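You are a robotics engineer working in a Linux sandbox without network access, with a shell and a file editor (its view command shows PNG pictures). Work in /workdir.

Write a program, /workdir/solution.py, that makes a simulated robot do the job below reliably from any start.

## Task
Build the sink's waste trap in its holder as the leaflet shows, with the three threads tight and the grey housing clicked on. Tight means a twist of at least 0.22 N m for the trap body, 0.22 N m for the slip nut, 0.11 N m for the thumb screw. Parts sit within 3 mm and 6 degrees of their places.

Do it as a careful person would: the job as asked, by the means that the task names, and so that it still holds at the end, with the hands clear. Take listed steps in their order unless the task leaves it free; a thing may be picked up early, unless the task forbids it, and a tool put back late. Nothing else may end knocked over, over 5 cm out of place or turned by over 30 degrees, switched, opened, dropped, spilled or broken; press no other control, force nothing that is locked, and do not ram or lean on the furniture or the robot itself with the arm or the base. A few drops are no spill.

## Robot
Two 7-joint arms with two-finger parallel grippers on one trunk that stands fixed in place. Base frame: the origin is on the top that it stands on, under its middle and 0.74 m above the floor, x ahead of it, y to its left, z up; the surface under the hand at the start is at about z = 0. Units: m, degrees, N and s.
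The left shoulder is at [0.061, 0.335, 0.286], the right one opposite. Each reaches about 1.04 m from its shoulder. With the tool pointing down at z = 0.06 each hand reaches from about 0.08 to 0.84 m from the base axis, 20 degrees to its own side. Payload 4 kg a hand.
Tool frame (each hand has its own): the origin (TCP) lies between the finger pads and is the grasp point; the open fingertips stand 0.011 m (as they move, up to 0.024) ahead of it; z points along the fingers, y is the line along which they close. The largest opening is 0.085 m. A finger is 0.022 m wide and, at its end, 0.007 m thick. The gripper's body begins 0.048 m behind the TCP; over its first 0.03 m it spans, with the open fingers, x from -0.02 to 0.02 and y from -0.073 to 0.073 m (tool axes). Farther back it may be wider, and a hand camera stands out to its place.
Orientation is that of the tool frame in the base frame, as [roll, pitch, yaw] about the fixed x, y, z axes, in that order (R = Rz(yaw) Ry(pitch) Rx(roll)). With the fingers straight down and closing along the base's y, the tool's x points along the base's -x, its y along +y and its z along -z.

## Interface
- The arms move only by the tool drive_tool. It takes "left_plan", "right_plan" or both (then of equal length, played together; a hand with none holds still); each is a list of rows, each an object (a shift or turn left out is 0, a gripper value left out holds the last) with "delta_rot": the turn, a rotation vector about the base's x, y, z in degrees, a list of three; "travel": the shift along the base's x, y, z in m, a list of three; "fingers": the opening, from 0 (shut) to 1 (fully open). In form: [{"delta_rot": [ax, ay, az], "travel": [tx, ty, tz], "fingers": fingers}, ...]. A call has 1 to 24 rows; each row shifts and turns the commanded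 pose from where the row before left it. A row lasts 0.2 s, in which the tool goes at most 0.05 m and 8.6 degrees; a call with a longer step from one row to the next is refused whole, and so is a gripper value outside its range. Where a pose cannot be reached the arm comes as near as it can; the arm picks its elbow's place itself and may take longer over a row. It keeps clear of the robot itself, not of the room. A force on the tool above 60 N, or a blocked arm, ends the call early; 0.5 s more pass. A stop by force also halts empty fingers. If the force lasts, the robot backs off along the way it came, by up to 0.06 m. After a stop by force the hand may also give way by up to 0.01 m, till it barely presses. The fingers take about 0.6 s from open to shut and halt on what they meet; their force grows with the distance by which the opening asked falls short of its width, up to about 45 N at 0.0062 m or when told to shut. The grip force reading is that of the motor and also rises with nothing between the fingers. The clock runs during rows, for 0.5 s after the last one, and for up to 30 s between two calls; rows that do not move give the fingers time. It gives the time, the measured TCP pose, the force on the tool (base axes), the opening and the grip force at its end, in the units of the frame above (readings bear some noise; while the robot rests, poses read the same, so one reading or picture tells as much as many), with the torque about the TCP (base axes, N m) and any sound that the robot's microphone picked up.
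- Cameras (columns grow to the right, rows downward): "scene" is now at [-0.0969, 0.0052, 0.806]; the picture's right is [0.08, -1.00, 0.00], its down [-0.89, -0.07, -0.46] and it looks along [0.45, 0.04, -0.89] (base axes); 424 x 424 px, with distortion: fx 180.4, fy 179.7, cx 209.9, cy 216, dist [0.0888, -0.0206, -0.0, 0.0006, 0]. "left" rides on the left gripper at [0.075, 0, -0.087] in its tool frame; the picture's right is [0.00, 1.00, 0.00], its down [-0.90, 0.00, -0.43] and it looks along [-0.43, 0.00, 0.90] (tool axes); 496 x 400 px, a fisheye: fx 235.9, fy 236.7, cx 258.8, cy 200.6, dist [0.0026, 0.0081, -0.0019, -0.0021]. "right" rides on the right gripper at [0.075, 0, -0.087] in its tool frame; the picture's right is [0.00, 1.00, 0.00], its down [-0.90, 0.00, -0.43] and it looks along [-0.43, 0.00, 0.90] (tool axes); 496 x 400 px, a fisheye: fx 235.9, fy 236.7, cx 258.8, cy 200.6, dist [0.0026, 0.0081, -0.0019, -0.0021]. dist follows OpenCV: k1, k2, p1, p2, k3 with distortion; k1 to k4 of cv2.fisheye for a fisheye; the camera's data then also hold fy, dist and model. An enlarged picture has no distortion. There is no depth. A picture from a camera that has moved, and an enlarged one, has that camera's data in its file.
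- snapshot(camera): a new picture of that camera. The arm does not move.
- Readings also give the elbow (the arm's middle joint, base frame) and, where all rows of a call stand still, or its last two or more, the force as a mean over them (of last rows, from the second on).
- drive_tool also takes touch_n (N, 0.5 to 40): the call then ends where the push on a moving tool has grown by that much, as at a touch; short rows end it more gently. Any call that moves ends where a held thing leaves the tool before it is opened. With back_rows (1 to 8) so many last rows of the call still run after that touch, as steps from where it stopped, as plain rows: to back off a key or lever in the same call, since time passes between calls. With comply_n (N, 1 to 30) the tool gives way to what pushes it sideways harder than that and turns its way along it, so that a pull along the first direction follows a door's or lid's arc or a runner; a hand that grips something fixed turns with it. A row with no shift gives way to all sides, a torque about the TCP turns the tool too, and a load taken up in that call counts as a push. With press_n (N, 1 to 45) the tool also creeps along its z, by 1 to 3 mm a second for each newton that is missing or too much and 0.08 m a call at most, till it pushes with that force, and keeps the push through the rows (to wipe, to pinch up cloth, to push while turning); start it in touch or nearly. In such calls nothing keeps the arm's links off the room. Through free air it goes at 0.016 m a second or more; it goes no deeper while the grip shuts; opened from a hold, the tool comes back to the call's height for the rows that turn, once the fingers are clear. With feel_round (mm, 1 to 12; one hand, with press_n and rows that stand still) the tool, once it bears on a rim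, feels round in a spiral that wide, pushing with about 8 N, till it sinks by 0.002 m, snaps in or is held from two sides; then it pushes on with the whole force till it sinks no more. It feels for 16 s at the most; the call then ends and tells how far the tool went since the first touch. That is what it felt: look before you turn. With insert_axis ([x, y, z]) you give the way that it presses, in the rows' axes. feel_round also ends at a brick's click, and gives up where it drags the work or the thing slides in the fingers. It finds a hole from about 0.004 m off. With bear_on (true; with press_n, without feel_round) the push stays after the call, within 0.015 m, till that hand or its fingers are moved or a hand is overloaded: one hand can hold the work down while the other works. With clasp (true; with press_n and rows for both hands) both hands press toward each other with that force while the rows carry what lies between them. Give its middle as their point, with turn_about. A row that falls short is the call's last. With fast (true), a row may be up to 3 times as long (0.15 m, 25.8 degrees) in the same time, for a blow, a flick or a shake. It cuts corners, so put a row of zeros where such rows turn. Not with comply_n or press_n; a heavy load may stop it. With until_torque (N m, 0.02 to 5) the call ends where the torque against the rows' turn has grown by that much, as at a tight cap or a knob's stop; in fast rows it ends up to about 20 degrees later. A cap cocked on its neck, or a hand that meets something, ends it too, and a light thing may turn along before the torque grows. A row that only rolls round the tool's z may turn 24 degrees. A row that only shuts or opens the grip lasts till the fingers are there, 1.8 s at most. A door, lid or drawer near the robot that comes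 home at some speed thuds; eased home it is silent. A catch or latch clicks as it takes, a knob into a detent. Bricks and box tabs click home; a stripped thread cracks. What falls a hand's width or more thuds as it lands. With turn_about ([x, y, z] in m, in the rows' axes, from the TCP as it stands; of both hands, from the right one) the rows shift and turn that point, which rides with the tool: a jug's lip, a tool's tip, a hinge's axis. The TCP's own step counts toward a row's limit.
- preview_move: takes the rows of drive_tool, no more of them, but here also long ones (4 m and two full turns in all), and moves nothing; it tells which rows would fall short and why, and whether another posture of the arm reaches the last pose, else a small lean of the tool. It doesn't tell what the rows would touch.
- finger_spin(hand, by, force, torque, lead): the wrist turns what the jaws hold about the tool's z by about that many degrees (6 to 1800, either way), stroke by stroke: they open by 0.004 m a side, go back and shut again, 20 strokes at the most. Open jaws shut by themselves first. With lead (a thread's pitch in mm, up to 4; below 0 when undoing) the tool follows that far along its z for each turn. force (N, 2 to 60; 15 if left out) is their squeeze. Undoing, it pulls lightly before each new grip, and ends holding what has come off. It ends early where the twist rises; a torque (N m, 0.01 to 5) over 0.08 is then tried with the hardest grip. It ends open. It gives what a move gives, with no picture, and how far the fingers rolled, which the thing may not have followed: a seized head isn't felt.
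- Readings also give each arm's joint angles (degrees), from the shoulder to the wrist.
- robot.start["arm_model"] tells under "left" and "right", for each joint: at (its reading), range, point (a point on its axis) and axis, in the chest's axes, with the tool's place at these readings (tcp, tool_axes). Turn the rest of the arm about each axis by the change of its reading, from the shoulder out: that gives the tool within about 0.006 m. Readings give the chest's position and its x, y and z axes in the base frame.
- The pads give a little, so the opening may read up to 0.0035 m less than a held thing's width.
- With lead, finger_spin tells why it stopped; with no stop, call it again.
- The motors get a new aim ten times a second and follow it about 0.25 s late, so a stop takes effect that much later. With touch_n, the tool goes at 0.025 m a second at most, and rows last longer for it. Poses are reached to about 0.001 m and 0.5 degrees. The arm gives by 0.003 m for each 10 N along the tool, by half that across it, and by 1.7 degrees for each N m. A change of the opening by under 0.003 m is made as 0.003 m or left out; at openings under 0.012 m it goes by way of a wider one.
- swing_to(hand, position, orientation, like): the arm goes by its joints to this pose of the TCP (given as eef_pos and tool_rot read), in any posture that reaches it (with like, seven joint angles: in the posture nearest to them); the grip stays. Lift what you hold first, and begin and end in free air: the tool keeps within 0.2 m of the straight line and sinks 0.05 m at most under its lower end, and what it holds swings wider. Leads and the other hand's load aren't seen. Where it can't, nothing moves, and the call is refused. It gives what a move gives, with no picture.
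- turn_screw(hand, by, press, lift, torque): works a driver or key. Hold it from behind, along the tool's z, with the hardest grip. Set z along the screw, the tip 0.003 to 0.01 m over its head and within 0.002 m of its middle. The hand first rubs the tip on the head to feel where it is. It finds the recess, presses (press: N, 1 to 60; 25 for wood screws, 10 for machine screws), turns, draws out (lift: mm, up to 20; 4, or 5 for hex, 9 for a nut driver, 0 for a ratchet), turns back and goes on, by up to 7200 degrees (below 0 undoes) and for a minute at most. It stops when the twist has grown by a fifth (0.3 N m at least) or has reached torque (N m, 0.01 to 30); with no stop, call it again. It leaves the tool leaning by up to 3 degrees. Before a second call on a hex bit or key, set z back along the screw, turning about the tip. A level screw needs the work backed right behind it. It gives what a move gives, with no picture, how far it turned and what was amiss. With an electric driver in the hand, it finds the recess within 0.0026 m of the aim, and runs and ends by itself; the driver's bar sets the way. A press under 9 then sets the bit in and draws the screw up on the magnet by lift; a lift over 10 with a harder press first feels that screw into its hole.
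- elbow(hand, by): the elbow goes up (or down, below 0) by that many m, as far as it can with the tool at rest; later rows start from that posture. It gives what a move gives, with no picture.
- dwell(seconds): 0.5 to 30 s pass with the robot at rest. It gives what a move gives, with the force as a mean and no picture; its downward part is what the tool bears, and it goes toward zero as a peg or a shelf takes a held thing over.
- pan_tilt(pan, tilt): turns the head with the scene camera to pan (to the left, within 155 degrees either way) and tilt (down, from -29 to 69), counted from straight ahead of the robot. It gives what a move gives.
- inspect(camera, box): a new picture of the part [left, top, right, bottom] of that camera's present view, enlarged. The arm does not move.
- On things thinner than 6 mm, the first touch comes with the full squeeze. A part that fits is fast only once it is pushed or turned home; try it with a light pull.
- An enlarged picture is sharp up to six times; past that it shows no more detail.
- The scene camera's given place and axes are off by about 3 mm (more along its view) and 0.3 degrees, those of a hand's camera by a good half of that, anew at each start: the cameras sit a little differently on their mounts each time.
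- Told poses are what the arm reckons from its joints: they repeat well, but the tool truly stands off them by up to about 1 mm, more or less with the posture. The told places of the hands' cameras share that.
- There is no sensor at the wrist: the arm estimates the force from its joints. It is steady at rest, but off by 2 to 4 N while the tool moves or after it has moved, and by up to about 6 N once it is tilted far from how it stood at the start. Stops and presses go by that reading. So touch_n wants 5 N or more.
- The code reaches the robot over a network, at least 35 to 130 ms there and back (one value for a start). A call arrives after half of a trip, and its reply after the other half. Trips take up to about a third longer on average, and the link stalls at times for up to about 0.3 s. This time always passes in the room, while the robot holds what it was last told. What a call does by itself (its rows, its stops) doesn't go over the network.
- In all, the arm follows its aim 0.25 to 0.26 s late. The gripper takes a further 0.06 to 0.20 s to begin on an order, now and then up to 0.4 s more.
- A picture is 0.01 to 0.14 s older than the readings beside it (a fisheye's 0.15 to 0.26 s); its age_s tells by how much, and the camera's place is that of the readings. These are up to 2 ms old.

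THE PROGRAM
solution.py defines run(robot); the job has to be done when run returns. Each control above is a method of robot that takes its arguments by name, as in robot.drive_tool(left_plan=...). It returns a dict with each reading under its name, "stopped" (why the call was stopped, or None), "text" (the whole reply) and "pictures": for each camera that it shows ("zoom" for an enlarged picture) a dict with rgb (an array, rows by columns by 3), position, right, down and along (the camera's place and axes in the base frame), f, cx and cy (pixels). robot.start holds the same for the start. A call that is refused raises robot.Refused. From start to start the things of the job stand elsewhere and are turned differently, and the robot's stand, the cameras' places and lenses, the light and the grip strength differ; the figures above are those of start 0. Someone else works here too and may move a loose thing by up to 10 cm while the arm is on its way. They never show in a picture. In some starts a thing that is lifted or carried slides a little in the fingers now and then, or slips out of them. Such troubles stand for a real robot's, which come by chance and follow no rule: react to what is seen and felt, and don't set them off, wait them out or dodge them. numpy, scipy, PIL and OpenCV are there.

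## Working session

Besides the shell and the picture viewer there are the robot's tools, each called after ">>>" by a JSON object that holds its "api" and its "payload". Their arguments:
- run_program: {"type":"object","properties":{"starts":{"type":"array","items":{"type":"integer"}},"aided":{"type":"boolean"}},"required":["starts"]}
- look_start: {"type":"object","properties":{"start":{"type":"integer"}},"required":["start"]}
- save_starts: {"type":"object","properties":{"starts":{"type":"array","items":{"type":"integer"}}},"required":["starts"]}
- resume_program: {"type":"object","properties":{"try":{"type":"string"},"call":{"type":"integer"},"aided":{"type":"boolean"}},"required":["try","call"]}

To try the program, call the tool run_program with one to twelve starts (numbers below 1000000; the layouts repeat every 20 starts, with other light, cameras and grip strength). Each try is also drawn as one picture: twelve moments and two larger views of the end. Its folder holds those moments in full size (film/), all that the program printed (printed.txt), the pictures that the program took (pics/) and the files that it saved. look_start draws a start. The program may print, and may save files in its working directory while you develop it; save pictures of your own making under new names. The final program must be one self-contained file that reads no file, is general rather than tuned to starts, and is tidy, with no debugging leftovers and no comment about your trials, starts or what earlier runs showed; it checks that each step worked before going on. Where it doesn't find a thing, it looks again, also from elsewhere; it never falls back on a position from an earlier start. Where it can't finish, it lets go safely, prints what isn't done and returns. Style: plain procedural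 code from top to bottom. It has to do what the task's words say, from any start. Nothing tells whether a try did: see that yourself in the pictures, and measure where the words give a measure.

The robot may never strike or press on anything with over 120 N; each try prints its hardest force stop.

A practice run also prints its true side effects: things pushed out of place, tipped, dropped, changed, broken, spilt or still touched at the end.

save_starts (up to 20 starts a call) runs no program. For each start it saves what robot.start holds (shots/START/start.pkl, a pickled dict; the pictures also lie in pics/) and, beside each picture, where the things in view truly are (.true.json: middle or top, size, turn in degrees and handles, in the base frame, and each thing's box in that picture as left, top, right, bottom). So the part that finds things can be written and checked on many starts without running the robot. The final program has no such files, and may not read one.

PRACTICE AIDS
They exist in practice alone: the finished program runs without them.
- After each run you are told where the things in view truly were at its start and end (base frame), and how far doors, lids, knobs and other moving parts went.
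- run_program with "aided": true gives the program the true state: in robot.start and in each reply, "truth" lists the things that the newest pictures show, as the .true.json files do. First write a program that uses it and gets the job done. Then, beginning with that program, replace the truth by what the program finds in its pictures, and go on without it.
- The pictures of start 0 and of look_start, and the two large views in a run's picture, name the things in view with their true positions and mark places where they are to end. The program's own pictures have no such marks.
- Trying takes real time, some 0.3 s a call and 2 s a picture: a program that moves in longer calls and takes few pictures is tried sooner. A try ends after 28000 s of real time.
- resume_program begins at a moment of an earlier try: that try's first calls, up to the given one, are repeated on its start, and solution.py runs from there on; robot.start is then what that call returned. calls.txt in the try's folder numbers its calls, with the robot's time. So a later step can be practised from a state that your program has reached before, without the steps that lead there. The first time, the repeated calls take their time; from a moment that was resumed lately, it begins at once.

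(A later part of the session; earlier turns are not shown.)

```bash
cd /workdir/dev && cat p1.py p2.py p3.py
```

```text
"""Builds the waste trap in its holder, in the order of the leaflet.

Every part is a solid of revolution whose edges are fitted to the pictures: first in the
head camera, then from straight above in a hand camera, and again while it is held.
Lengths are in m and angles in degrees; the parts' profiles are in mm.
"""
import warnings
from contextlib import suppress

import cv2
import numpy as np
from scipy import ndimage
from scipy.spatial.transform import Rotation

HANDS = ('left', 'right')
SIDE = {'left': 1, 'right': -1}
X, Y, Z = np.eye(3)
MM = 0.001

job = {}
warnings.filterwarnings('ignore', message='Gimbal lock')


class Setback(Exception):
    """A move or a step did not come off."""


# ---------------------------------------------------------------- poses

def first(option):
    return option[0]


def turn(axis, degrees=1.0):
    return Rotation.from_rotvec(np.asarray(axis, float) * degrees, degrees=True).as_matrix()


def unit(v):
    return v / (np.linalg.norm(v, axis=-1, keepdims=True) + 1e-12)


def norm(v):
    return float(np.linalg.norm(v))


def wrap(angle, period=360.0):
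    return (angle + period / 2) % period - period / 2


def heading(v):
    return float(np.degrees(np.arctan2(v[1], v[0])))


def angle_between(a, b):
    return float(np.degrees(np.arccos(np.clip(unit(a) @ unit(b), -1, 1))))


def frame(position=(0, 0, 0), axes=np.eye(3)):
    pose = np.eye(4)
    pose[:3, :3], pose[:3, 3] = axes, position
    return pose


def apply(pose, points):
    return np.asarray(points) @ pose[:3, :3].T + pose[:3, 3]


def shifted(pose, shift):
    return frame(pose[:3, 3] + shift, pose[:3, :3])


def inverse(pose):
    return frame(-pose[:3, :3].T @ pose[:3, 3], pose[:3, :3].T)


def aligning(a, b):
    """The smallest turn that takes direction a to direction b."""
    return turn(unit(np.cross(a, b)), angle_between(a, b))


def downward(yaw, pitch=0.0):
    """Tool axes with the fingers down, leaning by pitch to the camera's side."""
    return turn(Z, yaw) @ turn(Y, -pitch) @ np.diag([-1.0, 1.0, -1.0])


# ---------------------------------------------------------------- the robot's body

UPPER_ARM, FOREARM, WRIST = 0.4208, 0.3143, 0.3096
JOINT_LIMITS = np.array([168, 120, 168, 143, 168, 112, 166])
CAMERA_MOUNT = np.array([0.075, 0.0, -0.087])


def shoulder(hand):
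    return np.array([0.06, 0.33 * SIDE[hand], 0.2857])


def joint_signs(hand):
    s = SIDE[hand]
    return np.array([-s, 1, s, 1, s, 1, s])


def about_z(degrees):
    c, s = np.cos(np.radians(degrees)), np.sin(np.radians(degrees))
    return np.array([[c, -s, 0], [s, c, 0], [0, 0, 1]])


def about_y(degrees):
    c, s = np.cos(np.radians(degrees)), np.sin(np.radians(degrees))
    return np.array([[c, 0, s], [0, 1, 0], [-s, 0, c]])


def forward(hand, joints):
    """Elbow, wrist and tool pose at these joint angles."""
    a = joints * joint_signs(hand)
    upper = about_z(a[0]) @ about_y(a[1]) @ about_z(a[2])
    lower = upper @ about_y(a[3])
    axes = lower @ about_z(a[4]) @ about_y(a[5]) @ about_z(a[6] + 180)
    elbow = shoulder(hand) + UPPER_ARM * upper[:, 2]
    wrist = elbow + FOREARM * lower[:, 2]
    return elbow, wrist, frame(wrist + WRIST * axes[:, 2], axes)


def ball_joint(axes):
    """Both sets of z-y-z angles that give these axes."""
    sweep = heading(axes[:, 2])
    bend = angle_between(axes[:, 2], Z)
    roll = heading((about_y(-bend) @ about_z(-sweep) @ axes)[:, 0])
    return np.array([sweep, bend, roll]), wrap(np.array([sweep + 180, -bend, roll + 180]))


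def solve_arm(hand, pose, swivel=0.0, near=None):
    """Joint angles for a tool pose, the elbow swivelled from straight up; None if out of reach."""
    reach = pose[:3, 3] - WRIST * pose[:3, 2] - shoulder(hand)
    cosine = (reach @ reach - UPPER_ARM ** 2 - FOREARM ** 2) / (2 * UPPER_ARM * FOREARM)
    if not -1 < cosine < 0.96:
        return None
    bend = np.degrees(np.arccos(cosine))
    lead = heading([UPPER_ARM + FOREARM * cosine, FOREARM * np.sqrt(1 - cosine ** 2)])
    upper = about_z(heading(reach)) @ about_y(angle_between(reach, Z) - lead)
    if swivel:
        upper = turn(unit(reach), swivel) @ upper
    rest = (upper @ about_y(bend)).T @ pose[:3, :3] @ about_z(180)
    near = np.zeros(7) if near is None else near
    options = [np.r_[a, bend, ball_joint(rest)[0]] * joint_signs(hand) for a in ball_joint(upper)]
    options = [q for q in options if (np.abs(q) < JOINT_LIMITS).all()]
    weights = np.array([0.5, 1, 2, 1, 2, 1, 0.5])
    return min(options, key=lambda q: weights @ np.abs(q - near), default=None)


def tip_reach(width):
    """How far the fingertips stand ahead of the TCP at this opening."""
    return 0.011 + 0.93 * (np.sqrt(0.05715 ** 2 - (width / 2 - 0.005) ** 2) - 0.043)


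def gripper_balls(width):
    """The gripper with its cameras as balls (x, y, z, radius) in the tool's frame."""
    tip, half = tip_reach(width), width / 2
    balls = [(0, 0, -z, 0.039) for z in (0.125, 0.15, 0.175)]
    balls += [(0, y, -z, 0.021) for y in (-0.02, 0, 0.02) for z in (0.071, 0.09)]
    balls += [(0.082, 0, -0.099, 0.019), (0.055, 0, -0.112, 0.010)]
    balls += [(-0.040, y, -z, 0.016) for y in (-0.007, 0.007) for z in (0.094, 0.11)]
    balls += [(0.062, y, -0.15, 0.021) for y in (-0.028, 0, 0.028)]
    for s in (-1, 1):
        for x in (-0.0075, 0, 0.0075):
            balls += [(x, s * (half + 0.004), tip - 0.004, 0.004)]
        for x in (-0.0045, 0.0045):
            balls += [(x, s * (half + 0.007), tip - z, 0.007) for z in (0.013, 0.023, 0.033)]
        knuckle = np.array([0, s * (half + 0.021), tip - 0.052, 0.013])
        hinge = np.array([0, s * 0.058, -0.068 - 0.2 * width, 0.013])
        balls += [knuckle + (hinge - knuckle) * k for k in (0, 0.33, 0.67, 1)]
        balls += [(0, s * (half + 0.006), tip - 0.048, 0.010)]
    return np.array(balls, float)


def placed(pose, balls):
    return np.c_[apply(pose, balls[:, :3]), balls[:, 3]]


def rod(a, b, radius):
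    count = int(norm(np.subtract(b, a)) / (0.7 * radius)) + 2
    return np.c_[np.linspace(a, b, count), np.full(count, radius)]


def arm_balls(hand, joints):
    elbow, wrist, tool = forward(hand, joints)
    start = shoulder(hand) + 0.3 * (elbow - shoulder(hand))
    return np.vstack([rod(start, elbow, 0.062), rod(elbow, wrist, 0.055),
                      rod(wrist, apply(tool, [0, 0, -0.2]), 0.045)])


def fixed_posts():
    """The arms' bases and the head's pole as upright cylinders (x, y, radius, bottom, top)."""
    posts = [(0.06, y, 0.048, 0, 0.34) for y in (0.33, -0.33)]
    posts += [(0, 0, 0.052, 0, 0.046), (0, 0, 0.04, 0, 0.15)]
    posts += [(0.061, y, 0.015, 0.089, 0.108) for y in (-0.016, 0, 0.016)]
    posts += [(x, 0, 0.031, 0.089, 0.108) for x in (0.04, -0.05, -0.09)]
    posts += [(0.025 - 0.2 * z, 0, 0.036, z - 0.05, z + 0.05) for z in np.arange(0.16, 0.7, 0.1)]
    return np.array(posts + [(-0.11, 0, 0.07, 0.7, 0.92)])


def gap_to_posts(balls, posts):
    low, high = balls[:, :3].min(0) - 0.1, balls[:, :3].max(0) + 0.1
    reach = posts[:, 2:3]
    posts = posts[((posts[:, :2] + reach > low[:2]) & (posts[:, :2] - reach < high[:2])).all(1) & (posts[:, 4] > low[2])]
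    if not len(posts):
        return 0.04
    side = np.hypot(balls[:, :1] - posts[:, 0], balls[:, 1:2] - posts[:, 1]) - posts[:, 2]
    over = np.maximum(balls[:, 2:3] - posts[:, 4], posts[:, 3] - balls[:, 2:3])
    apart = np.hypot(np.maximum(side, 0), np.maximum(over, 0)) + np.minimum(np.maximum(side, over), 0)
    return float((apart - balls[:, 3:4]).min())


def gap_to_balls(a, b):
    return float((np.linalg.norm(a[:, None, :3] - b[:, :3], axis=2) - a[:, 3:4] - b[:, 3]).min())


def other(hand):
    return HANDS[hand == 'left']


def body_balls(hand):
    """One arm with its gripper as it stands."""
    return np.vstack([arm_balls(hand, joints_of(hand)),
                      placed(tool_of(hand), gripper_balls(width_of(hand)))])


def arm_gap(hand, joints, tool_balls, posts, idle):
    """The room that a posture leaves to the things, the table, the idle arm and its own upper arm."""
    arm = arm_balls(hand, joints)
    elbow, _, tool = forward(hand, joints)
    ends = placed(tool, tool_balls)
    own = SIDE[hand] * posts[:, 1] == 0.33
    bulky = np.vstack([arm, ends[tool_balls[:, 2] < -0.06]])
    return min(gap_to_posts(ends, posts), gap_to_posts(arm, posts[~own]) - 0.005,
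               gap_to_posts(arm[len(arm) // 2:], posts[own]) - 0.005,
               gap_to_balls(bulky, idle) - 0.02, (bulky[:, 2] - bulky[:, 3]).min(),
               gap_to_balls(ends, rod(shoulder(hand), elbow, 0.06)) - 0.005)


# ---------------------------------------------------------------- readings and moves

def act(name, **arguments):
    try:
        reply = getattr(job['robot'], name)(**arguments)
    except job['robot'].Refused as reason:
        raise Setback(f'{name} was refused: {reason}')
    job['now'] = {**job['now'], **reply}
    return reply


def tool_of(hand):
    now = job['now']
    axes = Rotation.from_euler('xyz', now[hand + '_tool_rot'], degrees=True).as_matrix()
    return frame(now[hand + '_eef_pos'], axes)


def joints_of(hand):
    return np.array(job['now'][hand + '_joint angles'], float)


def width_of(hand):
    return job['now'][hand + '_gripper_width']


def force_on(hand):
    return np.array(job['now'][hand + '_wrist_force'])


def drive(hand, rows, **options):
    return act('drive_tool', **{hand + '_plan': rows}, **options)


def move(hand, pose, step=0.03, rest=0, **options):
    """Goes to a pose in a straight line; gives the reason if it was stopped."""
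    now = tool_of(hand)
    shift = pose[:3, 3] - now[:3, 3]
    twist = Rotation.from_matrix(pose[:3, :3] @ now[:3, :3].T).as_rotvec(degrees=True)
    count = int(max(norm(shift) / step, norm(twist) / 7)) + 1
    rows = [{'travel': (shift / count).tolist(), 'delta_rot': (twist / count).tolist()}] * count
    rows += [{'travel': [0, 0, 0]}] * rest
    for k in range(0, len(rows), 24):
        stopped = drive(hand, rows[k:k + 24], **options)['stopped']
        if stopped:
            return stopped
    return None


def settle(hand, pose, within=0.35 * MM, step=0.02):
    """Goes to a pose in free air and corrects until the reading agrees."""
    free = force_on(hand)
    for _ in range(5):
        now = tool_of(hand)
        error = pose[:3, 3] - now[:3, 3]
        if norm(error * [1, 1, 0.5]) < within and norm(pose[:3, :3] - now[:3, :3]) < 0.01:
            return
        aim = shifted(pose, -0.3 * error) if norm(error) < 1.5 * MM else pose
        stopped = move(hand, aim, step, rest=3)
        if stopped:
            raise Setback(f'the hand was stopped: {stopped}')
        if norm(force_on(hand) - free) > 7 and norm(force_on(hand)) > norm(free):
            break
    if norm(pose[:3, 3] - tool_of(hand)[:3, 3]) > 3 * MM:
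        raise Setback('the hand did not get to its place')


def set_fingers(hand, width):
    drive(hand, [{'fingers': float(np.clip(width / 0.085, 0, 1))}])


def swing(hand, joints, pose=None):
    """Goes to a posture by the joints; gives whether the robot took the order."""
    pose = forward(hand, joints)[2] if pose is None else pose
    angles = Rotation.from_matrix(pose[:3, :3]).as_euler('xyz', degrees=True)
    try:
        reply = act('swing_to', hand=hand, position=pose[:3, 3].tolist(),
                    orientation=angles.tolist(), like=joints.tolist())
    except Setback:
        return False
    if reply['stopped']:
        raise Setback(f"the arm was stopped: {reply['stopped']}")
    return True

# ---------------------------------------------------------------- pictures

def view_of(picture, camera):
    """A picture with its camera's pose, corrected by what is known of the mount."""
    told = frame(picture['position'], np.array([picture[k] for k in ('right', 'down', 'along')], float).T)
    told[:3, :3] = Rotation.from_matrix(told[:3, :3]).as_matrix()
    return {'told': told, 'pose': told @ job['mount'][camera], 'camera': camera,
            'f': np.array([picture['f'], picture.get('fy', picture['f'])], float),
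            'middle': np.array([picture['cx'], picture['cy']], float),
            'model': picture.get('model'), 'dist': picture.get('dist'),
            'rgb': np.asarray(picture['rgb'], np.float32), 'boxes': ()}


def project(view, points):
    local = (points - view['pose'][:3, 3]) @ view['pose'][:3, :3]
    flat, depth, k = local[..., :2], local[..., 2:], view['dist']
    if view['model'] == 'fisheye':
        spread = np.linalg.norm(flat, axis=-1, keepdims=True) + 1e-12
        a = np.arctan2(spread, depth)
        flat = flat / spread * a * (1 + k[0] * a ** 2 + k[1] * a ** 4 + k[2] * a ** 6 + k[3] * a ** 8)
    else:
        flat = flat / np.maximum(depth, 1e-3)
        if k is not None:
            r2 = np.minimum((flat ** 2).sum(-1, keepdims=True), 3.0)
            flat = flat * (1 + k[0] * r2 + k[1] * r2 ** 2)
    return view['middle'] + view['f'] * flat


def in_picture(view, pixels, margin=2):
    height, width = view['rgb'].shape[:2]
    return ((pixels >= margin) & (pixels < (width - 1 - margin, height - 1 - margin))).all(-1)


def sample(image, pixels):
    flat = pixels.reshape(-1, 2).astype(np.float32)
    padded = np.resize(flat, (len(flat) // 1000 + 1, 1000, 2))
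    values = cv2.remap(image, padded, None, cv2.INTER_LINEAR, borderMode=cv2.BORDER_REPLICATE)
    return values.reshape(-1, *image.shape[2:])[:len(flat)].reshape(*pixels.shape[:-1], *image.shape[2:])


def pixels_per_mm(view, point):
    return view['f'][0] * MM / max(0.02, (point - view['pose'][:3, 3]) @ view['pose'][:3, 2])


def snapshot(camera):
    return view_of(act('snapshot', camera=camera)['pictures'][camera], camera)


def enlarge(camera, points, wide=None):
    """An enlarged picture that holds these points."""
    if wide is None:
        wide = job['lens'][camera]
        wide = dict(wide, pose=tool_of(camera) @ wide['on_tool'] @ job['mount'][camera])
    pixels = project(wide, np.asarray(points))
    size = np.array(wide['rgb'].shape[1::-1])
    half = min(max(np.ptp(pixels, axis=0).max() / 2, size[0] / 12), size.min() / 2 - 1)
    middle = np.clip((pixels.min(0) + pixels.max(0)) / 2, half, size - 1 - half)
    box = [int(round(v)) for v in (*(middle - half), *(middle + half))]
    return view_of(act('inspect', camera=camera, box=box)['pictures']['zoom'], camera)


def around(point, radius):
    return np.asarray(point) + radius * np.vstack([np.eye(3), -np.eye(3)])


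# ---------------------------------------------------------------- edges of the parts

def solid(profile, faint=(), pose=np.eye(4)):
    """A solid of revolution from its (radius, height) corners, counter-clockwise, in mm."""
    corners = np.array(profile, float)
    cells = np.zeros((int(corners[:, 1].max() * 5) + 4, int(corners[:, 0].max() * 5) + 4), np.uint8)
    cv2.fillPoly(cells, [np.round(corners * 5).astype(np.int32)], 1, offset=(0, 1))
    cells = cv2.erode(cells, cv2.getStructuringElement(cv2.MORPH_CROSS, (5, 5)))
< truncated lines 396-442 >
....015, 0.018)) for s in (-1, 1)]
    boxes += [((0, 0, -0.07), (0.022, 0.05, 0.022))]
    return [(tool @ frame(middle), np.array(size)) for middle, size in boxes]


def within_things(points, things):
    inside = np.zeros(points.shape[:-1], bool)
    for name, pose in things:
        for body in SOLIDS[name]:
            inside |= within_solid(body, apply(inverse(pose @ body['pose']), points))
    return inside


def unhidden(points, eye, things, boxes):
    """Which points can be seen from eye past these (name, pose) things and boxes."""
    steps = np.r_[0.6:6:0.6, 6:110:1.5] * MM
    seen = ~within_things(points[:, None] + unit(eye - points)[:, None] * steps[:, None], things).any(1)
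    for pose, size in boxes:
        start, end = apply(inverse(pose), points), apply(inverse(pose), eye)
        way = end - start + 1e-9
        near, far = (-size - start) / way, (size - start) / way
        enter, leave = np.minimum(near, far).max(1), np.maximum(near, far).min(1)
        seen &= ~((enter < leave) & (leave > 0) & (enter < 1))
    return seen


def visible_edges(view, name, pose, others=(), spacing=1.5 * MM):
    """The part's edges that the view shows, as points and directions in the part's frame."""
    eye = view['pose'][:3, 3]
    points, ways = [], []
    for body in SOLIDS[name]:
        for p, w in solid_edges(body, apply(inverse(pose @ body['pose']), eye), spacing):
            points.append(apply(body['pose'], p))
            ways.append(w @ body['pose'][:3, :3].T)
    for a, b in STRAIGHT_EDGES.get(name, ()):
        p, w = line_points(a, b, spacing)
        points.append(p)
        ways.append(w)
    points, ways = np.vstack(points), np.vstack(ways)
    world = apply(pose, points)
    seen = in_picture(view, project(view, world))
    seen[seen] = unhidden(world[seen], eye, [(name, pose), *others], view['boxes'])
    return points[seen], ways[seen]


def edge_normals(view, pose, points, ways):
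    pixels = project(view, apply(pose, points))
    along = unit(project(view, apply(pose, points + 0.1 * MM * ways)) - pixels)
    return pixels, np.c_[-along[:, 1], along[:, 0]]


def gradients(view, blur):
    """Products of the picture's colour gradients, in units of their usual size."""
    blur = round(max(blur, 0.8) * 3) / 3
    if blur not in view:
        image = cv2.GaussianBlur(np.sqrt(view['rgb'] + 8), (0, 0), blur)
        gx, gy = cv2.Scharr(image, cv2.CV_32F, 1, 0), cv2.Scharr(image, cv2.CV_32F, 0, 1)
        products = np.dstack([(gx * gx).sum(2), (gx * gy).sum(2), (gy * gy).sum(2)])
        usual = np.percentile(products[::3, ::3, 0] + products[::3, ::3, 2], 40)
        view[blur] = products / np.float32(usual + (0.35 / blur) ** 2)
    return view[blur]


def edge_strength(products, pixels, normals):
    """How much more the picture changes across the given edges than along them."""
    xx, xy, yy = np.moveaxis(sample(products, pixels), -1, 0)
    nx, ny = normals[..., 0], normals[..., 1]
    across = np.maximum(xx * nx * nx + 2 * xy * nx * ny + yy * ny * ny, 0)
    return np.maximum(np.sqrt(across) - 1.5 * np.sqrt(np.maximum(xx + yy - across, 0)), 0)


def edge_match(view, name, pose, shifts, blur, others=(), spacing=3 * MM):
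    """How well the part's edges match the picture at each of these shifts, from 0 to 1."""
    points, ways = visible_edges(view, name, pose, others, spacing)
    if len(points) < 12:
        return np.zeros(len(shifts))
    normals = edge_normals(view, pose, points, ways)[1]
    products = gradients(view, blur * pixels_per_mm(view, pose[:3, 3]))
    pixels = project(view, apply(pose, points) + shifts[:, None])
    strength = edge_strength(products, pixels, normals) * in_picture(view, pixels)
    return (strength / (strength + 5)).mean(1)


def best_shift(views, name, pose, shifts, others):
    scores = sum(edge_match(view, name, pose, shifts, 0.8, others) for view in views)
    return float(scores.max()), shifted(pose, shifts[scores.argmax()])


def lattice(across, along, reach, step):
    """Shifts along two directions, up to reach."""
    a, b = np.meshgrid(*[np.arange(-int(reach / step), int(reach / step) + 1) * step] * 2)
    inside = np.hypot(a, b) <= reach * 1.05
    return a[inside][:, None] * across + b[inside][:, None] * along


def edge_peaks(view, pixels, normals, span, scale):
    """Along each normal, the offsets in pixels at which the picture has an edge, with weights."""
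    offsets = np.arange(-span, span + 0.1, 0.5)
    along = np.c_[normals[:, 1], -normals[:, 0]]
    products = gradients(view, 0.12 * scale)
    lines = pixels[:, None] + offsets[:, None] * normals[:, None]
    strength = np.mean([edge_strength(products, lines + s * scale * along[:, None], normals[:, None])
                        for s in (-0.4, 0, 0.4)], 0) * in_picture(view, lines)
    before, here, after = strength[:, :-2], strength[:, 1:-1], strength[:, 2:]
    peak = (here > before) & (here >= after) & (here > 1.2)
    exact = offsets[1:-1] + 0.25 * (after - before) / np.maximum(2 * here - before - after, 1e-6)
    weights = peak * here ** 2 / (here ** 2 + 25)
    best = np.argsort(-weights, axis=1)[:, :8]
    return np.take_along_axis(exact * peak, best, 1), np.take_along_axis(weights, best, 1)


def nudged(pose, change, pivot):
    """A pose shifted by change[:3] and turned by change[3:] about pivot."""
    axes = turn(change[3:])
    return frame(pivot + axes @ (pose[:3, 3] - pivot) + change[:3], axes @ pose[:3, :3])


def solve_edges(rates, offsets, weights, widths):
    """The change of the unknowns that lays the edges on the peaks, from wide to narrow."""
    change, stiffness = np.zeros(rates.shape[1]), 0.5 * np.eye(rates.shape[1])
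    for width in np.repeat(widths.T, 6, 0):
        miss = offsets - (rates @ change)[:, None]
        share = weights * np.exp(-0.5 * (miss / width[..., None]) ** 2)
        total = share.sum(1) + 1e-9
        trust = total / (total + 0.1) / width ** 2
        aim = (share * offsets).sum(1) / total
        change = np.linalg.solve(rates.T @ (rates * trust[:, None]) + stiffness, rates.T @ (trust * aim))
    return change, total / (total + 0.1)


def edge_terms(view, pose, edges, freedoms, pivot, width):
    """For each edge point: how the freedoms move it, the picture's edges near it, and how far to heed them."""
    scale = pixels_per_mm(view, pivot)
    pixels, normals = edge_normals(view, pose, *edges)
    rates = np.array([((project(view, apply(nudged(pose, 0.1 * f, pivot), edges[0])) - pixels) * normals).sum(1) * 10
                      for f in freedoms]).T
    offsets, weights = edge_peaks(view, pixels, normals, max(3.0, (2.5 * width + 0.5) * scale), scale)
    widths = np.maximum(np.geomspace(width, max(width / 2.5, 0.18), 4) * scale, 0.6)
    return rates, offsets, weights, np.tile(widths, (len(pixels), 1))


def refine(views, name, pose, freedoms, others=(), slack=1.0):
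    """Fits the pose to the edges along the given freedoms; gives the share that matched and the pose."""
    quality = 0.0
    for width in (slack, slack / 2.5, 0.25):
        edges = [visible_edges(view, name, pose, others) for view in views]
        if min(len(points) for points, _ in edges) < 20:
            return 0.0, pose
        pivot = apply(pose, edges[0][0].mean(0) * Z)
        terms = [edge_terms(view, pose, seen, freedoms, pivot, width) for view, seen in zip(views, edges)]
        change, matched = solve_edges(*map(np.vstack, zip(*terms)))
        pose, quality = nudged(pose, change @ np.array(freedoms), pivot), float(matched.mean())
    return quality, pose


def slides(*directions):
    return [np.r_[d * MM, 0, 0, 0] for d in directions]


def tilts(*axes):
    return [np.r_[0, 0, 0, a * 2.0] for a in axes]


# ---------------------------------------------------------------- the parts

def polygon_edges(corners):
    corners = np.array(corners, float) * MM
    return list(zip(corners, np.roll(corners, -1, 0)))


OUTLET = frame([0, 0, 0.0375], turn(Y, 90))
SOLIDS = {
    'holder': [solid([(22, 12), (30, 12), (30, 23), (22, 23)], faint=(0, 1, 3)),
               solid([(22, 10), (60, 10), (60, 11), (22, 11)], faint=(0, 1, 2, 3))],
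    'block': [solid([(3.5, 20.5), (25, 20.5), (25, 21.5), (3.5, 22)], faint=(0, 1, 2))],
    'cup': [solid([(0, 0), (18, 0), (18, 11.5), (23.5, 11.5), (27, 17), (28.3, 24), (28.4, 45.1), (24.5, 45.3),
                   (24.8, 60.5), (23.7, 62), (22.1, 62), (21.4, 61.1), (21.4, 16.7), (0, 16.7)],
                  faint=(1, 2, 3, 4, 5, 12))],
    'seal': [solid([(25.8, 0), (27.7, 0), (28.55, 1.1), (28.5, 2.8), (27.7, 3.9), (25.8, 3.9), (24.9, 2.8),
                    (25, 0.8)], faint=(0, 1, 4, 5))],
    'tube': [solid([(12.9, 0), (15.9, 0), (15.95, 59.2), (15.2, 60), (13.7, 60), (12.9, 59.2)])],
    'body': [solid([(25.4, 0), (28.2, 0.6), (28.4, 55), (20, 62), (20.2, 81.9), (16.4, 82), (16.4, 58), (25, 52)],
                   faint=(6, 7)),
             solid([(12.5, 27), (15.5, 27), (15.5, 61), (12.5, 61)], faint=(0, 1), pose=OUTLET)],
    'pipe': [solid([(12.9, 0), (16.05, 0.8), (16.05, 78), (16.05, 95), (15.2, 96), (13.7, 96), (12.9, 95.2)])],
    'washer': [solid([(16.45, 0.7), (20.05, 1), (19.95, 5.2), (19.2, 6.1), (17.2, 6.1), (16.3, 5.2)],
                     faint=(3, 4))],
    'nut': [solid([(20.6, 0.3), (25.1, 1.2), (24.9, 21.7), (23.15, 24.2), (17.2, 24.2), (16.35, 23.2),
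                   (16.4, 20.3), (20.4, 20.3)], faint=(7,))],
    'housing': [solid([(16.6, 0), (19.75, 0.3), (19.8, 20.4), (28.9, 34.5), (28.9, 42.4), (23, 42.5), (22.9, 45),
                       (22.1, 46), (20.6, 46), (19.8, 45.1), (19.8, 34), (12.7, 21)], faint=(2, 10, 11)),
                solid([(3.3, 22), (6.95, 22), (6.95, 35.5), (6.2, 36.5), (4.1, 36.5), (3.3, 35.5)],
                      faint=(0, 1))],
    'gasket': [solid([(23.45, 0.6), (29.05, 0.9), (28.95, 3.7), (28.2, 4.6), (24.15, 4.6), (23.3, 3.7)],
                     faint=(3, 4))],
    'strainer': [solid([(3.5, 0), (17.5, 0), (19.5, 9), (29.35, 9), (29.4, 11.3), (28.65, 12.1), (19.2, 12.1),
                        (15, 3), (3.5, 3)], faint=(0, 2))],
    'screw': [solid([(0, 0), (2, 0), (3, 1.3), (2.9, 16), (6.5, 16.5), (6.4, 26), (10, 27.8), (10.1, 40.1),
                     (9.15, 41), (0, 41)])],
}
STRAIGHT_EDGES = {
    'holder': polygon_edges([about_z(30 + 60 * k) @ [21.4, 0, 23] for k in range(6)]),
    'block': polygon_edges([(-18, -18, 22), (18, -18, 22), (18, 18, 22), (-18, 18, 22)]),
}
# Edges that tell the ends of a lying tube apart: its two upper lugs, or the rim of the pipe's grey band.
LUG = ((16, 22), (20.7, 37), (24, 37), (24, 40.3), (16, 40.3))
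END_MARKS = {
    'tube': [edge for yaw in (135, -135) for side in (-1.5, 1.5)
             for edge in polygon_edges([about_z(yaw) @ [r, side, z] for r, z in LUG])],
    'pipe': polygon_edges([about_z(yaw) @ [16.05, 0, 78] for yaw in range(130, 231, 10)])[:-1],
}
FOOTPRINTS = {
    'holder': MM * np.array([(0, 0, 30, 23), (0, 0, 43, 12), (0, 56, 15, 8), (0, -56, 15, 8)]
                            + [(x, y, 17, 12) for x in (-29, 29) for y in (-29, 29)]),
    'block': MM * np.array([(x, y, 11, 22) for x in (-9, 9) for y in (-9, 9)]),
}

ORDER = ('cup', 'seal', 'tube', 'body', 'pipe', 'washer', 'nut', 'housing', 'gasket', 'strainer', 'screw')
RINGS = ('seal', 'washer', 'gasket')

RAIL = 0.009
SLANTS = {'tube': (87,), 'housing': (75,), 'screw': (90, 75), 'strainer': ()}
YAWS = {'holder': range(-20, 40, 10), 'block': range(-30, 60, 15), 'body': range(0, 360, 20)}

# Tones against the table's (brightness, redness, yellowness), and how far they may stray.
SHADES = {'white': ((0.35, -0.14, -0.22), (0.3, 0.07, 0.1)), 'grey': ((-0.3, -0.18, -0.3), (0.3, 0.08, 0.12)),
          'steel': ((0.2, -0.16, -0.28), (0.5, 0.08, 0.12)), 'black': ((-1.0, -0.06, -0.18), (0.35, 0.1, 0.15)),
          'red': ((-0.45, 0.65, -0.12), (0.35, 0.22, 0.15)), 'blue': ((-0.35, -0.5, -0.76), (0.35, 0.16, 0.22)),
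          'brown': ((-0.25, 0.12, 0.03), (0.3, 0.05, 0.08))}
COLOURS = {'holder': 'grey', 'block': 'brown', 'cup': 'white', 'seal': 'black', 'tube': 'grey', 'body': 'white',
           'pipe': 'white', 'washer': 'red', 'nut': 'white', 'housing': 'grey', 'gasket': 'blue',
           'strainer': 'steel', 'screw': 'steel'}
LEAST_SHARE = {'seal': 0.07, 'washer': 0.07, 'gasket': 0.07, 'body': 0.35, 'screw': 0.12, 'pipe': 0.08, 'cup': 0.1}
USUAL_MATCH = {'holder': 0.48, 'block': 0.38, 'cup': 0.5, 'seal': 0.6, 'tube': 0.4, 'body': 0.55, 'pipe': 0.46,
               'washer': 0.5, 'nut': 0.6, 'housing': 0.42, 'gasket': 0.6, 'strainer': 0.6, 'screw': 0.3}

# Where the fingers take a part, in mm: its diameter there, the height of the fingertips in a grip
# from above, the height of a leaning grip, and the shoulder that such a grip must clear.
GRIPS = {'cup': (56.5, 20, 34, 0), 'tube': (32, 43.5, 53, 42.5), 'body': (40.3, 63.5, 72, 62.5),
         'pipe': (32, 58, 70, 0), 'nut': (50, 4, 13, 0), 'housing': (57.8, 24, 39, 0),
         'strainer': (58.8, 2.5, 10.5, 0), 'screw': (20.2, 26, 35, 0)}


def radius_of(name):
    return SOLIDS[name][0]['corners'][:, 0].max()


def height_of(name):
    return SOLIDS[name][0]['corners'][:, 1].max()


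def middle_of(name, pose):
    return apply(pose, height_of(name) / 2 * Z)


def rim_points(name, pose):
    rims = [apply(body['pose'], ring_points(r, z, 24)[0]) for body in SOLIDS[name] for r, z in body['corners']]
    return apply(pose, np.vstack(rims))


def outer_sides(body):
    """The rising sides of a solid's profile, as (radius, bottom, top)."""
    ends = zip(body['corners'], np.roll(body['corners'], -1, 0))
    return [(max(r0, r1), z0, z1) for (r0, z0), (r1, z1) in ends if z1 - z0 > 0.9 * MM]


def solid_balls(body, pose):
    balls = []
    for radius, bottom, top in outer_sides(body):
        size = min(radius, 5 * MM)
        inset = min(size, (top - bottom) / 2)
        for z in np.linspace(bottom + inset, top - inset, int((top - bottom) / 0.013) + 1):
            rim = ring_points(radius - size, z, int(radius / (2.2 * MM)) + 1)[0]
            balls.append(np.c_[apply(pose @ body['pose'], rim), np.full(len(rim), size)])
    return np.vstack(balls)


def part_balls(name, pose):
    """A part as balls (x, y, z, radius) under its skin."""
    return np.vstack([solid_balls(body, pose) for body in SOLIDS[name]])


def part_posts(name, pose):
    """A part as upright cylinders (x, y, radius, bottom, top)."""
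    if name in FOOTPRINTS:
        return np.array([(*apply(pose, [x, y, 0])[:2], radius, 0, top) for x, y, radius, top in FOOTPRINTS[name]])
    posts = []
    for body in SOLIDS[name]:
        place = pose @ body['pose']
        if abs(place[2, 2]) > 0.98:
            for radius, bottom, top in outer_sides(body):
                ends = apply(place, [bottom * Z, top * Z])
                posts.append((*ends.mean(0)[:2], radius, *np.sort(ends[:, 2])))
        else:
            posts += [(x, y, radius, z - radius, z + radius) for x, y, z, radius in solid_balls(body, pose)]
    return np.array(posts)
```

```bash
cd /workdir/dev && cat p4.py
```

```text
# ---------------------------------------------------------------- planning

PARKED = np.array([-75.0, 10, 0, 95, 0, 75, 0])
ROOMY = 0.025
APPROACH = 0.075
SCREW_IN_BLOCK = 0.006


def obstacles(*without):
    parts = [part_posts(name, pose) for name, pose in job['poses'].items() if name not in without]
    return np.vstack([fixed_posts(), job['clutter'], job['rail'], *parts])


def parked_balls(hand):
    return np.vstack([arm_balls(hand, PARKED), placed(forward(hand, PARKED)[2], gripper_balls(0.085)[:3])])


def posture(hand, poses, balls, posts, near=None):
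    """The room along these neighbouring tool poses and the joints at the first, in the best posture."""
    best = -1.0, None
    idle = body_balls(other(hand)) if job['steadying'] == other(hand) else parked_balls(other(hand))
    for swivel in (0, 25, -25, 50, -50):
        chain = [solve_arm(hand, poses[0], swivel, near)]
        for pose in poses[1:]:
            chain.append(None if chain[-1] is None else solve_arm(hand, pose, swivel, chain[-1]))
        if chain[-1] is None or np.abs(np.diff(chain, axis=0)).max(initial=0) > 50:
            continue
        room = min(ROOMY, *[arm_gap(hand, joints, balls, posts, idle) for joints in chain])
        spare = min((JOINT_LIMITS - np.abs(chain)).min(), 15)
        score = room * (1 - abs(swivel) / 150) * (0.5 + spare / 30) if room > 0 else room
        if score > best[0]:
            best = score, chain[0]
        if score > ROOMY * 0.8:
            break
    return best


def way_room(hand, start, end, balls, posts, idle):
    """The least room on a swing from one posture to another; near its ends less is needed."""
    count = int(np.abs(end - start).max() / 4) + 3
    room = ROOMY
    for share in np.linspace(0, 1, count):
        joints = start + share * (end - start)
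        ends = placed(forward(hand, joints)[2], balls)
        gap = min(arm_gap(hand, joints, balls, posts, idle), (ends[:, 2] - ends[:, 3]).min())
        room = min(room, gap + max(0, 0.02 - 0.002 * np.abs(end - start).max() * min(share, 1 - share)))
        if room < 0:
            break
    return room


def raised(hand, joints, balls, posts):
    """Postures above this one, with the tool as it is or else pointing down."""
    tool = forward(hand, joints)[2]
    level = aligning(tool[:3, 2], -Z) @ tool[:3, :3]
    out = unit((tool[:3, 3] - shoulder(hand)) * [1, 1, 0])
    for height in (0.14, 0.22, 0.32, 0.42):
        place = tool[:3, 3] + max(height - tool[2, 3], 0.03) * Z
        for pose in (frame(place, tool[:3, :3]), frame(place, level), frame(place + 0.08 * out, level)):
            room, higher = posture(hand, [pose], balls, posts, joints)
            if room > 0 and np.abs(higher - joints).max() < 70:
                yield higher
                break


def detours(goal):
    """No posture on the way at first, then one with the hand held high, then others like it."""
    high = np.array([0.0, 5, 0, 75, 0, 85, goal[6]])
    yield []
    yield [high]
    for _ in range(16):
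        yield [np.clip(high + job['chance'].uniform(-1, 1, 7) * [70, 15, 0, 25, 60, 25, 90], -160, 160)]


def whim():
    """A small random bonus for a choice, which grows with each setback so that another one gets its turn."""
    return job['setbacks'] * 2 * MM * job['chance'].random()


def find_way(hand, goal, balls, posts):
    """Postures that lead to the goal with room to spare, over as low a way as will do."""
    start, idle = joints_of(hand), body_balls(other(hand))[::2]
    firsts, lasts = [[end, *raised(hand, end, balls, posts)] for end in (start, goal)]
    rooms, best = {}, (-1.0, None)
    for count, middle in enumerate(detours(goal)):
        if count > 1 and best[0] > 0.008:
            break
        for i, k in sorted(np.ndindex(len(firsts), len(lasts)), key=lambda pair: (max(pair), sum(pair))):
            way = [start, *[firsts[i]] * (i > 0), *middle, *[lasts[k]] * (k > 0), goal]
            room = ROOMY
            for a, b in zip(way, way[1:]):
                key = a.tobytes(), b.tobytes()
                if key not in rooms:
                    rooms[key] = way_room(hand, a, b, balls, posts, idle)
                room = min(room, rooms[key])
                if room <= best[0]:
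                    break
            if room >= 0.02:
                return way[1:]
            best = max(best, (room, way[1:]), key=first)
    if best[0] < 0.003:
        raise Setback('there is no clear way for the arm')
    return best[1]


def swing_along(hand, goal, pose=None):
    """Swings in pieces that are short enough for the tool to follow the way that was checked."""
    start = joints_of(hand)
    places = np.array([forward(hand, joints)[2][:3, 3] for joints in np.linspace(start, goal, 9)])
    bulge = np.linalg.norm(places - np.linspace(places[0], places[-1], 9), axis=1).max()
    if bulge < 0.12 and places[:, 2].min() > places[[0, -1], 2].min() - 0.025 and swing(hand, goal, pose):
        return
    if np.abs(goal - start).max() > 12:
        swing_along(hand, (start + goal) / 2)
        swing_along(hand, goal, pose)
    elif move(hand, forward(hand, goal)[2] if pose is None else pose):
        raise Setback('the arm was stopped on its way')


def tool_balls(hand):
    """The gripper and what it holds, in the tool's frame."""
    grip = job['load'].get(hand)
    return np.vstack([gripper_balls(width_of(hand))] + ([part_balls(grip['name'], grip['held'])] if grip else []))


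def travel(hand, joints, pose=None):
    if joints is not PARKED and not job['steadying']:
        park(other(hand))
    way = find_way(hand, joints, tool_balls(hand), obstacles())
    for stop in way[:-1]:
        swing_along(hand, stop)
    swing_along(hand, joints, pose)
    if joints is not PARKED:
        drive(hand, [{}] * 3)


def park(hand):
    if norm(tool_of(hand)[:3, 3] - forward(hand, PARKED)[2][:3, 3]) > 0.02:
        travel(hand, PARKED)


def attitude_of(pose):
    """Whether a part stands (0), lies (90) or is upside down (180)."""
    return 90 * round(angle_between(pose[:3, 2], Z) / 90)


def opening_for(width):
    return width + (11 * MM if width < 0.01 else 18 * MM)


def pinch(point, width, axes, beyond=8 * MM):
    """The tool's pose with its fingertips that far beyond a point, but clear of the table."""
    tool = frame(point + (beyond - tip_reach(width)) * axes[:, 2], axes)
    lowest = apply(tool, tip_reach(width) * Z)[2] - 11 * MM * abs(axes[2, 0])
    return shifted(tool, max(0, 2 * MM - lowest) * Z)


def wall_point(name, pose, axes):
    """The underside of a ring's wall on the side of the tool's y."""
    out = unit(axes[:, 1] - (axes[:, 1] @ pose[:3, 2]) * pose[:3, 2])
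    return pose[:3, 3] + SOLIDS[name][0]['corners'][:, 0].mean() * out


def high_side(name, pose):
    """The greatest height of a part's lower rim."""
    return pose[2, 3] + radius_of(name) * norm(pose[:2, 2])


def ring_grips(name, pose, pitch):
    """The pinches on a ring's wall, each as deep as what lies under it allows; on the trap, only at its high side."""
    wall, posts = np.ptp(SOLIDS[name][0]['corners'][:, 0]), obstacles(name)
    for axes in (downward(yaw, pitch) for yaw in range(0, 360, 15)):
        point = wall_point(name, pose, axes)
        under = (np.hypot(*(posts[:, :2] - point[:2]).T) < posts[:, 2] + 8 * MM) & (posts[:, 4] < point[2] + 3 * MM)
        depth = np.clip(point[2] - posts[under, 4].max(initial=0), 0, 3.5 * MM) + 0.7 * MM
        tips = point + (8 * MM * abs(axes[2, 0]) - depth) * Z
        if not in_trap(name) or point[2] > high_side(name, pose) - 1.5 * MM:
            yield frame(tips - tip_reach(wall) * axes[:, 2], axes), wall


def edge_grips(name, pose, pitch):
    """The pinches from above on a ring that stands on its edge."""
    axis = pose[:3, 2]
    top = middle_of(name, pose) + (radius_of(name) - 2 * MM) * unit(Z - axis[2] * axis)
    for side in (90, -90):
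        yield pinch(top, height_of(name), downward(heading(axis) + side, pitch), 6 * MM), height_of(name)


def grips_on(name, pose, pitch):
    """The grips on a part with the tool leaning by pitch, as (tool pose, width)."""
    if name in RINGS:
        yield from (edge_grips if attitude_of(pose) == 90 else ring_grips)(name, pose, pitch)
        return
    width, deep, height, ledge = np.array(GRIPS[name]) * MM
    axis, lying = pose[:3, 2], attitude_of(pose) == 90
    for yaw in heading(axis) + np.array([0, 180]) if lying else range(0, 360, 15):
        axes = downward(yaw, pitch)
        along = axis @ axes
        if abs(along[1]) > 0.1:
            continue
        if along[2] < -0.99:
            yield pinch(apply(pose, deep * Z), width, axes, 0), width
        elif along[2] < 0.25 or not lying:
            clear = ledge + 11 * MM * abs(along[0]) + 8 * MM * max(0, -along[2])
            yield pinch(apply(pose, max(height, clear) * Z), width, axes), width
        if lying and abs(pitch) <= 25 and name == 'body':
            yield pinch(apply(pose @ OUTLET, 0.049 * Z), 0.031, downward(yaw + 90, pitch)), 0.031
            if along[2] > -0.05:
                yield pinch(apply(pose, 0.006 * Z), 0.057, axes), 0.057
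        elif lying and abs(pitch) <= 25 and height_of(name) < 0.065:
            yield pinch(middle_of(name, pose), height_of(name), downward(yaw + 90, pitch)), height_of(name)


def backed(tool, by=APPROACH):
    """The pose from which the hand comes in: back along the fingers, and mostly up."""
    return shifted(tool, by * unit(Z - tool[:3, 2]))


def well_backed(name, pose, tool):
    """Whether a ring is pinched where the rail or the table backs it, so that it cannot be squeezed out downward."""
    point = wall_point(name, pose, tool[:3, :3])
    return point[2] < 2 * MM or bool((np.linalg.norm(job['rail'][:, :2] - point[:2], axis=1) < 9 * MM).any())


def grip_options(name, pose, pitches, around_it, hands=HANDS, wanted=lambda held: True):
    """The grips that can be reached, the best first; pitches are listed from the most welcome on."""
    options = []
    for rank, pitch in enumerate(pitches):
        for tool, width in [*grips_on(name, pose, pitch), *(grips_on(name, pose, -pitch) if pitch else ())]:
            posts, bonus = around_it, -0.005 * rank
            if name in RINGS:
                posts = posts[posts[:, 4] > wall_point(name, pose, tool[:3, :3])[2] + 3 * MM]
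                bonus += 0.008 * well_backed(name, pose, tool)
            balls, held = gripper_balls(opening_for(width)), inverse(tool) @ pose
            way_in = [backed(tool), backed(tool, APPROACH / 2), tool]
            lifted = np.vstack([part_balls(name, way @ held) for way in way_in[:2]])
            gap = min(gap_to_posts(placed(tool, balls), posts), gap_to_posts(lifted, fixed_posts()))
            for hand in hands if wanted(held) and gap >= 0 else ():
                room, joints = posture(hand, way_in, balls, posts, joints_of(hand))
                stretch = norm((pose[:3, 3] - shoulder(hand))[:2])
                if room > 1.5 * MM:
                    merit = min(room, 0.018) + 0.1 * room + bonus + whim()
                    merit -= 0.01 * abs(stretch - 0.35) + 1e-5 * abs(joints[6] - 90)
                    options.append({'name': name, 'hand': hand, 'held': held, 'width': width, 'joints': joints,
                                    'room': room, 'merit': merit})
        if any(option['room'] > 0.015 for option in options):
            break
    return sorted(options, key=lambda option: -option['merit'])


def lean_of(held):
    """The angle between a held part's axis and the way back along the tool."""
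    return angle_between(held[:3, 2], -Z)


def direct_grips(name, pose, posts, hands=HANDS):
    """The grips with which a part can go into the trap."""
    return [] if attitude_of(pose) else grip_options(name, pose, (0, 15), posts, hands)


def righting_grips(name, pose, posts):
    """The grips with which a part can be stood upright."""
    pitches = (45, 35, 25, 55) if attitude_of(pose) else (0, 15, 30, 45, 60)
    return grip_options(name, pose, pitches, posts, wanted=lambda held: lean_of(held) < 70)


def shifting_grips(name, pose, posts):
    """The grips with which a part can only be laid down elsewhere."""
    pitches = {0: (), 90: (0, 12, 25), 180: (45, 55)}[attitude_of(pose)]
    return grip_options(name, pose, pitches, posts)


def site_posts():
    """The room that the finished trap needs, with the circle that its outlet sweeps."""
    x, y, _ = job['poses']['holder'][:3, 3]
    return np.array([(x, y, 0.03, 0, 0.225), (x, y, 0.066, 0.082, 0.122)])


def free_spots(near, posts):
    """Places in front of the robot where a part could be put down, the best first."""
    spots = np.array([(x, y, 0.0) for x in np.arange(0.17, 0.5, 0.02) for y in np.arange(-0.35, 0.56, 0.02)])
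    posts = posts[posts[:, 0] < 0.62]
    room = (np.hypot(spots[:, :1] - posts[:, 0], spots[:, 1:2] - posts[:, 1]) - posts[:, 2]).min(1)
    merit = np.minimum(room, 0.09) - 0.05 * np.linalg.norm(spots - near, axis=1) + [3 * whim() for _ in spots]
    chosen = []
    for k in np.argsort(-merit):
        if room[k] > 0.04 and all(norm(spots[k] - spot) > 0.07 for spot in chosen):
            chosen.append(spots[k])
    return chosen[:8]


def put_down_option(grip, targets, posts, rise=0.04, enough=0.8 * ROOMY):
    """The roomiest of these poses for a part that is held this way, as (room, pose, joints above it)."""
    hand, opened = grip['hand'], gripper_balls(opening_for(grip['width']))
    balls = np.vstack([opened, part_balls(grip['name'], grip['held'])])
    best = -1.0, None, None
    for target in targets:
        tool = target @ inverse(grip['held'])
        if tool[2, 2] > -0.3 or gap_to_posts(placed(tool, balls), posts) <= best[0]:
            continue
        room, joints = posture(hand, [shifted(tool, rise * Z), tool], balls, posts, joints_of(hand))
        room = min(room, posture(hand, [tool, backed(tool)], opened, posts)[0])
        if room > best[0]:
            best = room, target, joints
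        if room > enough:
            break
    return best


def on_table(name, axes, spot):
    """The pose in which a part that is turned this way touches the table at a spot."""
    pose = frame(spot - height_of(name) / 2 * axes[:, 2], axes)
    return shifted(pose, -rim_points(name, pose)[:, 2].min() * Z)


def plan_put_down(grip, near):
    """Where a held part can be put: upright if the grip allows, the screw in its block, or else as it goes."""
    name, lean, back = grip['name'], lean_of(grip['held']), unit(-grip['held'][2, :3] * [1, 1, 0])
    attitude = 0 if lean < 74 else 90 if lean < 115 else 75 if lean < 155 else 180
    if name in RINGS and abs(grip['held'][1, 2]) > 0.6:
        # A ring that is held by its faces is set down aslant, so that it tips over.
        attitude = 50
    turned = [about_z(yaw) @ turn(np.cross(back, Z), attitude) for yaw in range(0, 360, 30)]
    if name == 'screw' and attitude == 0:
        hole = job['poses']['block'][:3, 3] + SCREW_IN_BLOCK * Z
        return put_down_option(grip, [frame(hole, a) for a in turned], obstacles(name, 'block'), 0.05)
    posts = np.vstack([obstacles(name), site_posts()])
    targets = (on_table(name, axes, spot) for spot in free_spots(near, posts) for axes in turned)
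    if attitude == 90:
        targets = (target for target in targets if easy_to_right(name, target, posts))
    return put_down_option(grip, targets, posts)


def easy_to_right(name, pose, posts):
    grips = [grip for grip in righting_grips(name, pose, posts) if grip['room'] > 0.012]
    return any(plan_put_down(grip, pose[:3, 3])[0] > 0.01 for grip in from_both_sides(grips, 1))


def from_both_sides(grips, count):
    """The best grips with the camera toward the part's top, and the best with it toward its foot."""
    sides = [[grip for grip in grips if (grip['held'][0, 2] > 0) == side][:count] for side in (True, False)]
    return sorted(sum(sides, []), key=lambda grip: -grip['merit'])


def plan_regrip(name, posts):
    """The grip by which a part is best brought nearer to standing free; None if there is none."""
    pose, best = job['poses'][name], (2 * MM, None)
    for grips in (righting_grips, shifting_grips):
        for grip in from_both_sides(grips(name, pose, posts), 4):
            if grip['room'] > best[0] + 3 * MM * bool(best[1]):
                room = min(grip['room'], plan_put_down(grip, pose[:3, 3])[0])
                best = max(best, (room, dict(grip, room=room)), key=first)
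        if best[0] > 6 * MM:
            break
    return best[1]


def ease_of(name, posts):
    """The room that the best way of taking a part has among these obstacles."""
    grips = direct_grips(name, job['poses'][name], posts)[:1] or [plan_regrip(name, posts)]
    return grips[0]['room'] if grips[0] else 0.0


def shut_in(name):
    """Whether the growing trap would hit a loose part or keep the hands from it."""
    pose, earlier = job['poses'][name], ORDER[:ORDER.index(name) + 1]
    if name in RINGS or norm((pose[:3, 3] - job['poses']['holder'][:3, 3])[:2]) > 0.22:
        return False
    if gap_to_posts(part_balls(name, pose), site_posts()) < 6 * MM:
        return True
    later = ease_of(name, np.vstack([obstacles(*earlier), site_posts()]))
    return later < 6 * MM and ease_of(name, obstacles(name)) > later + MM
```

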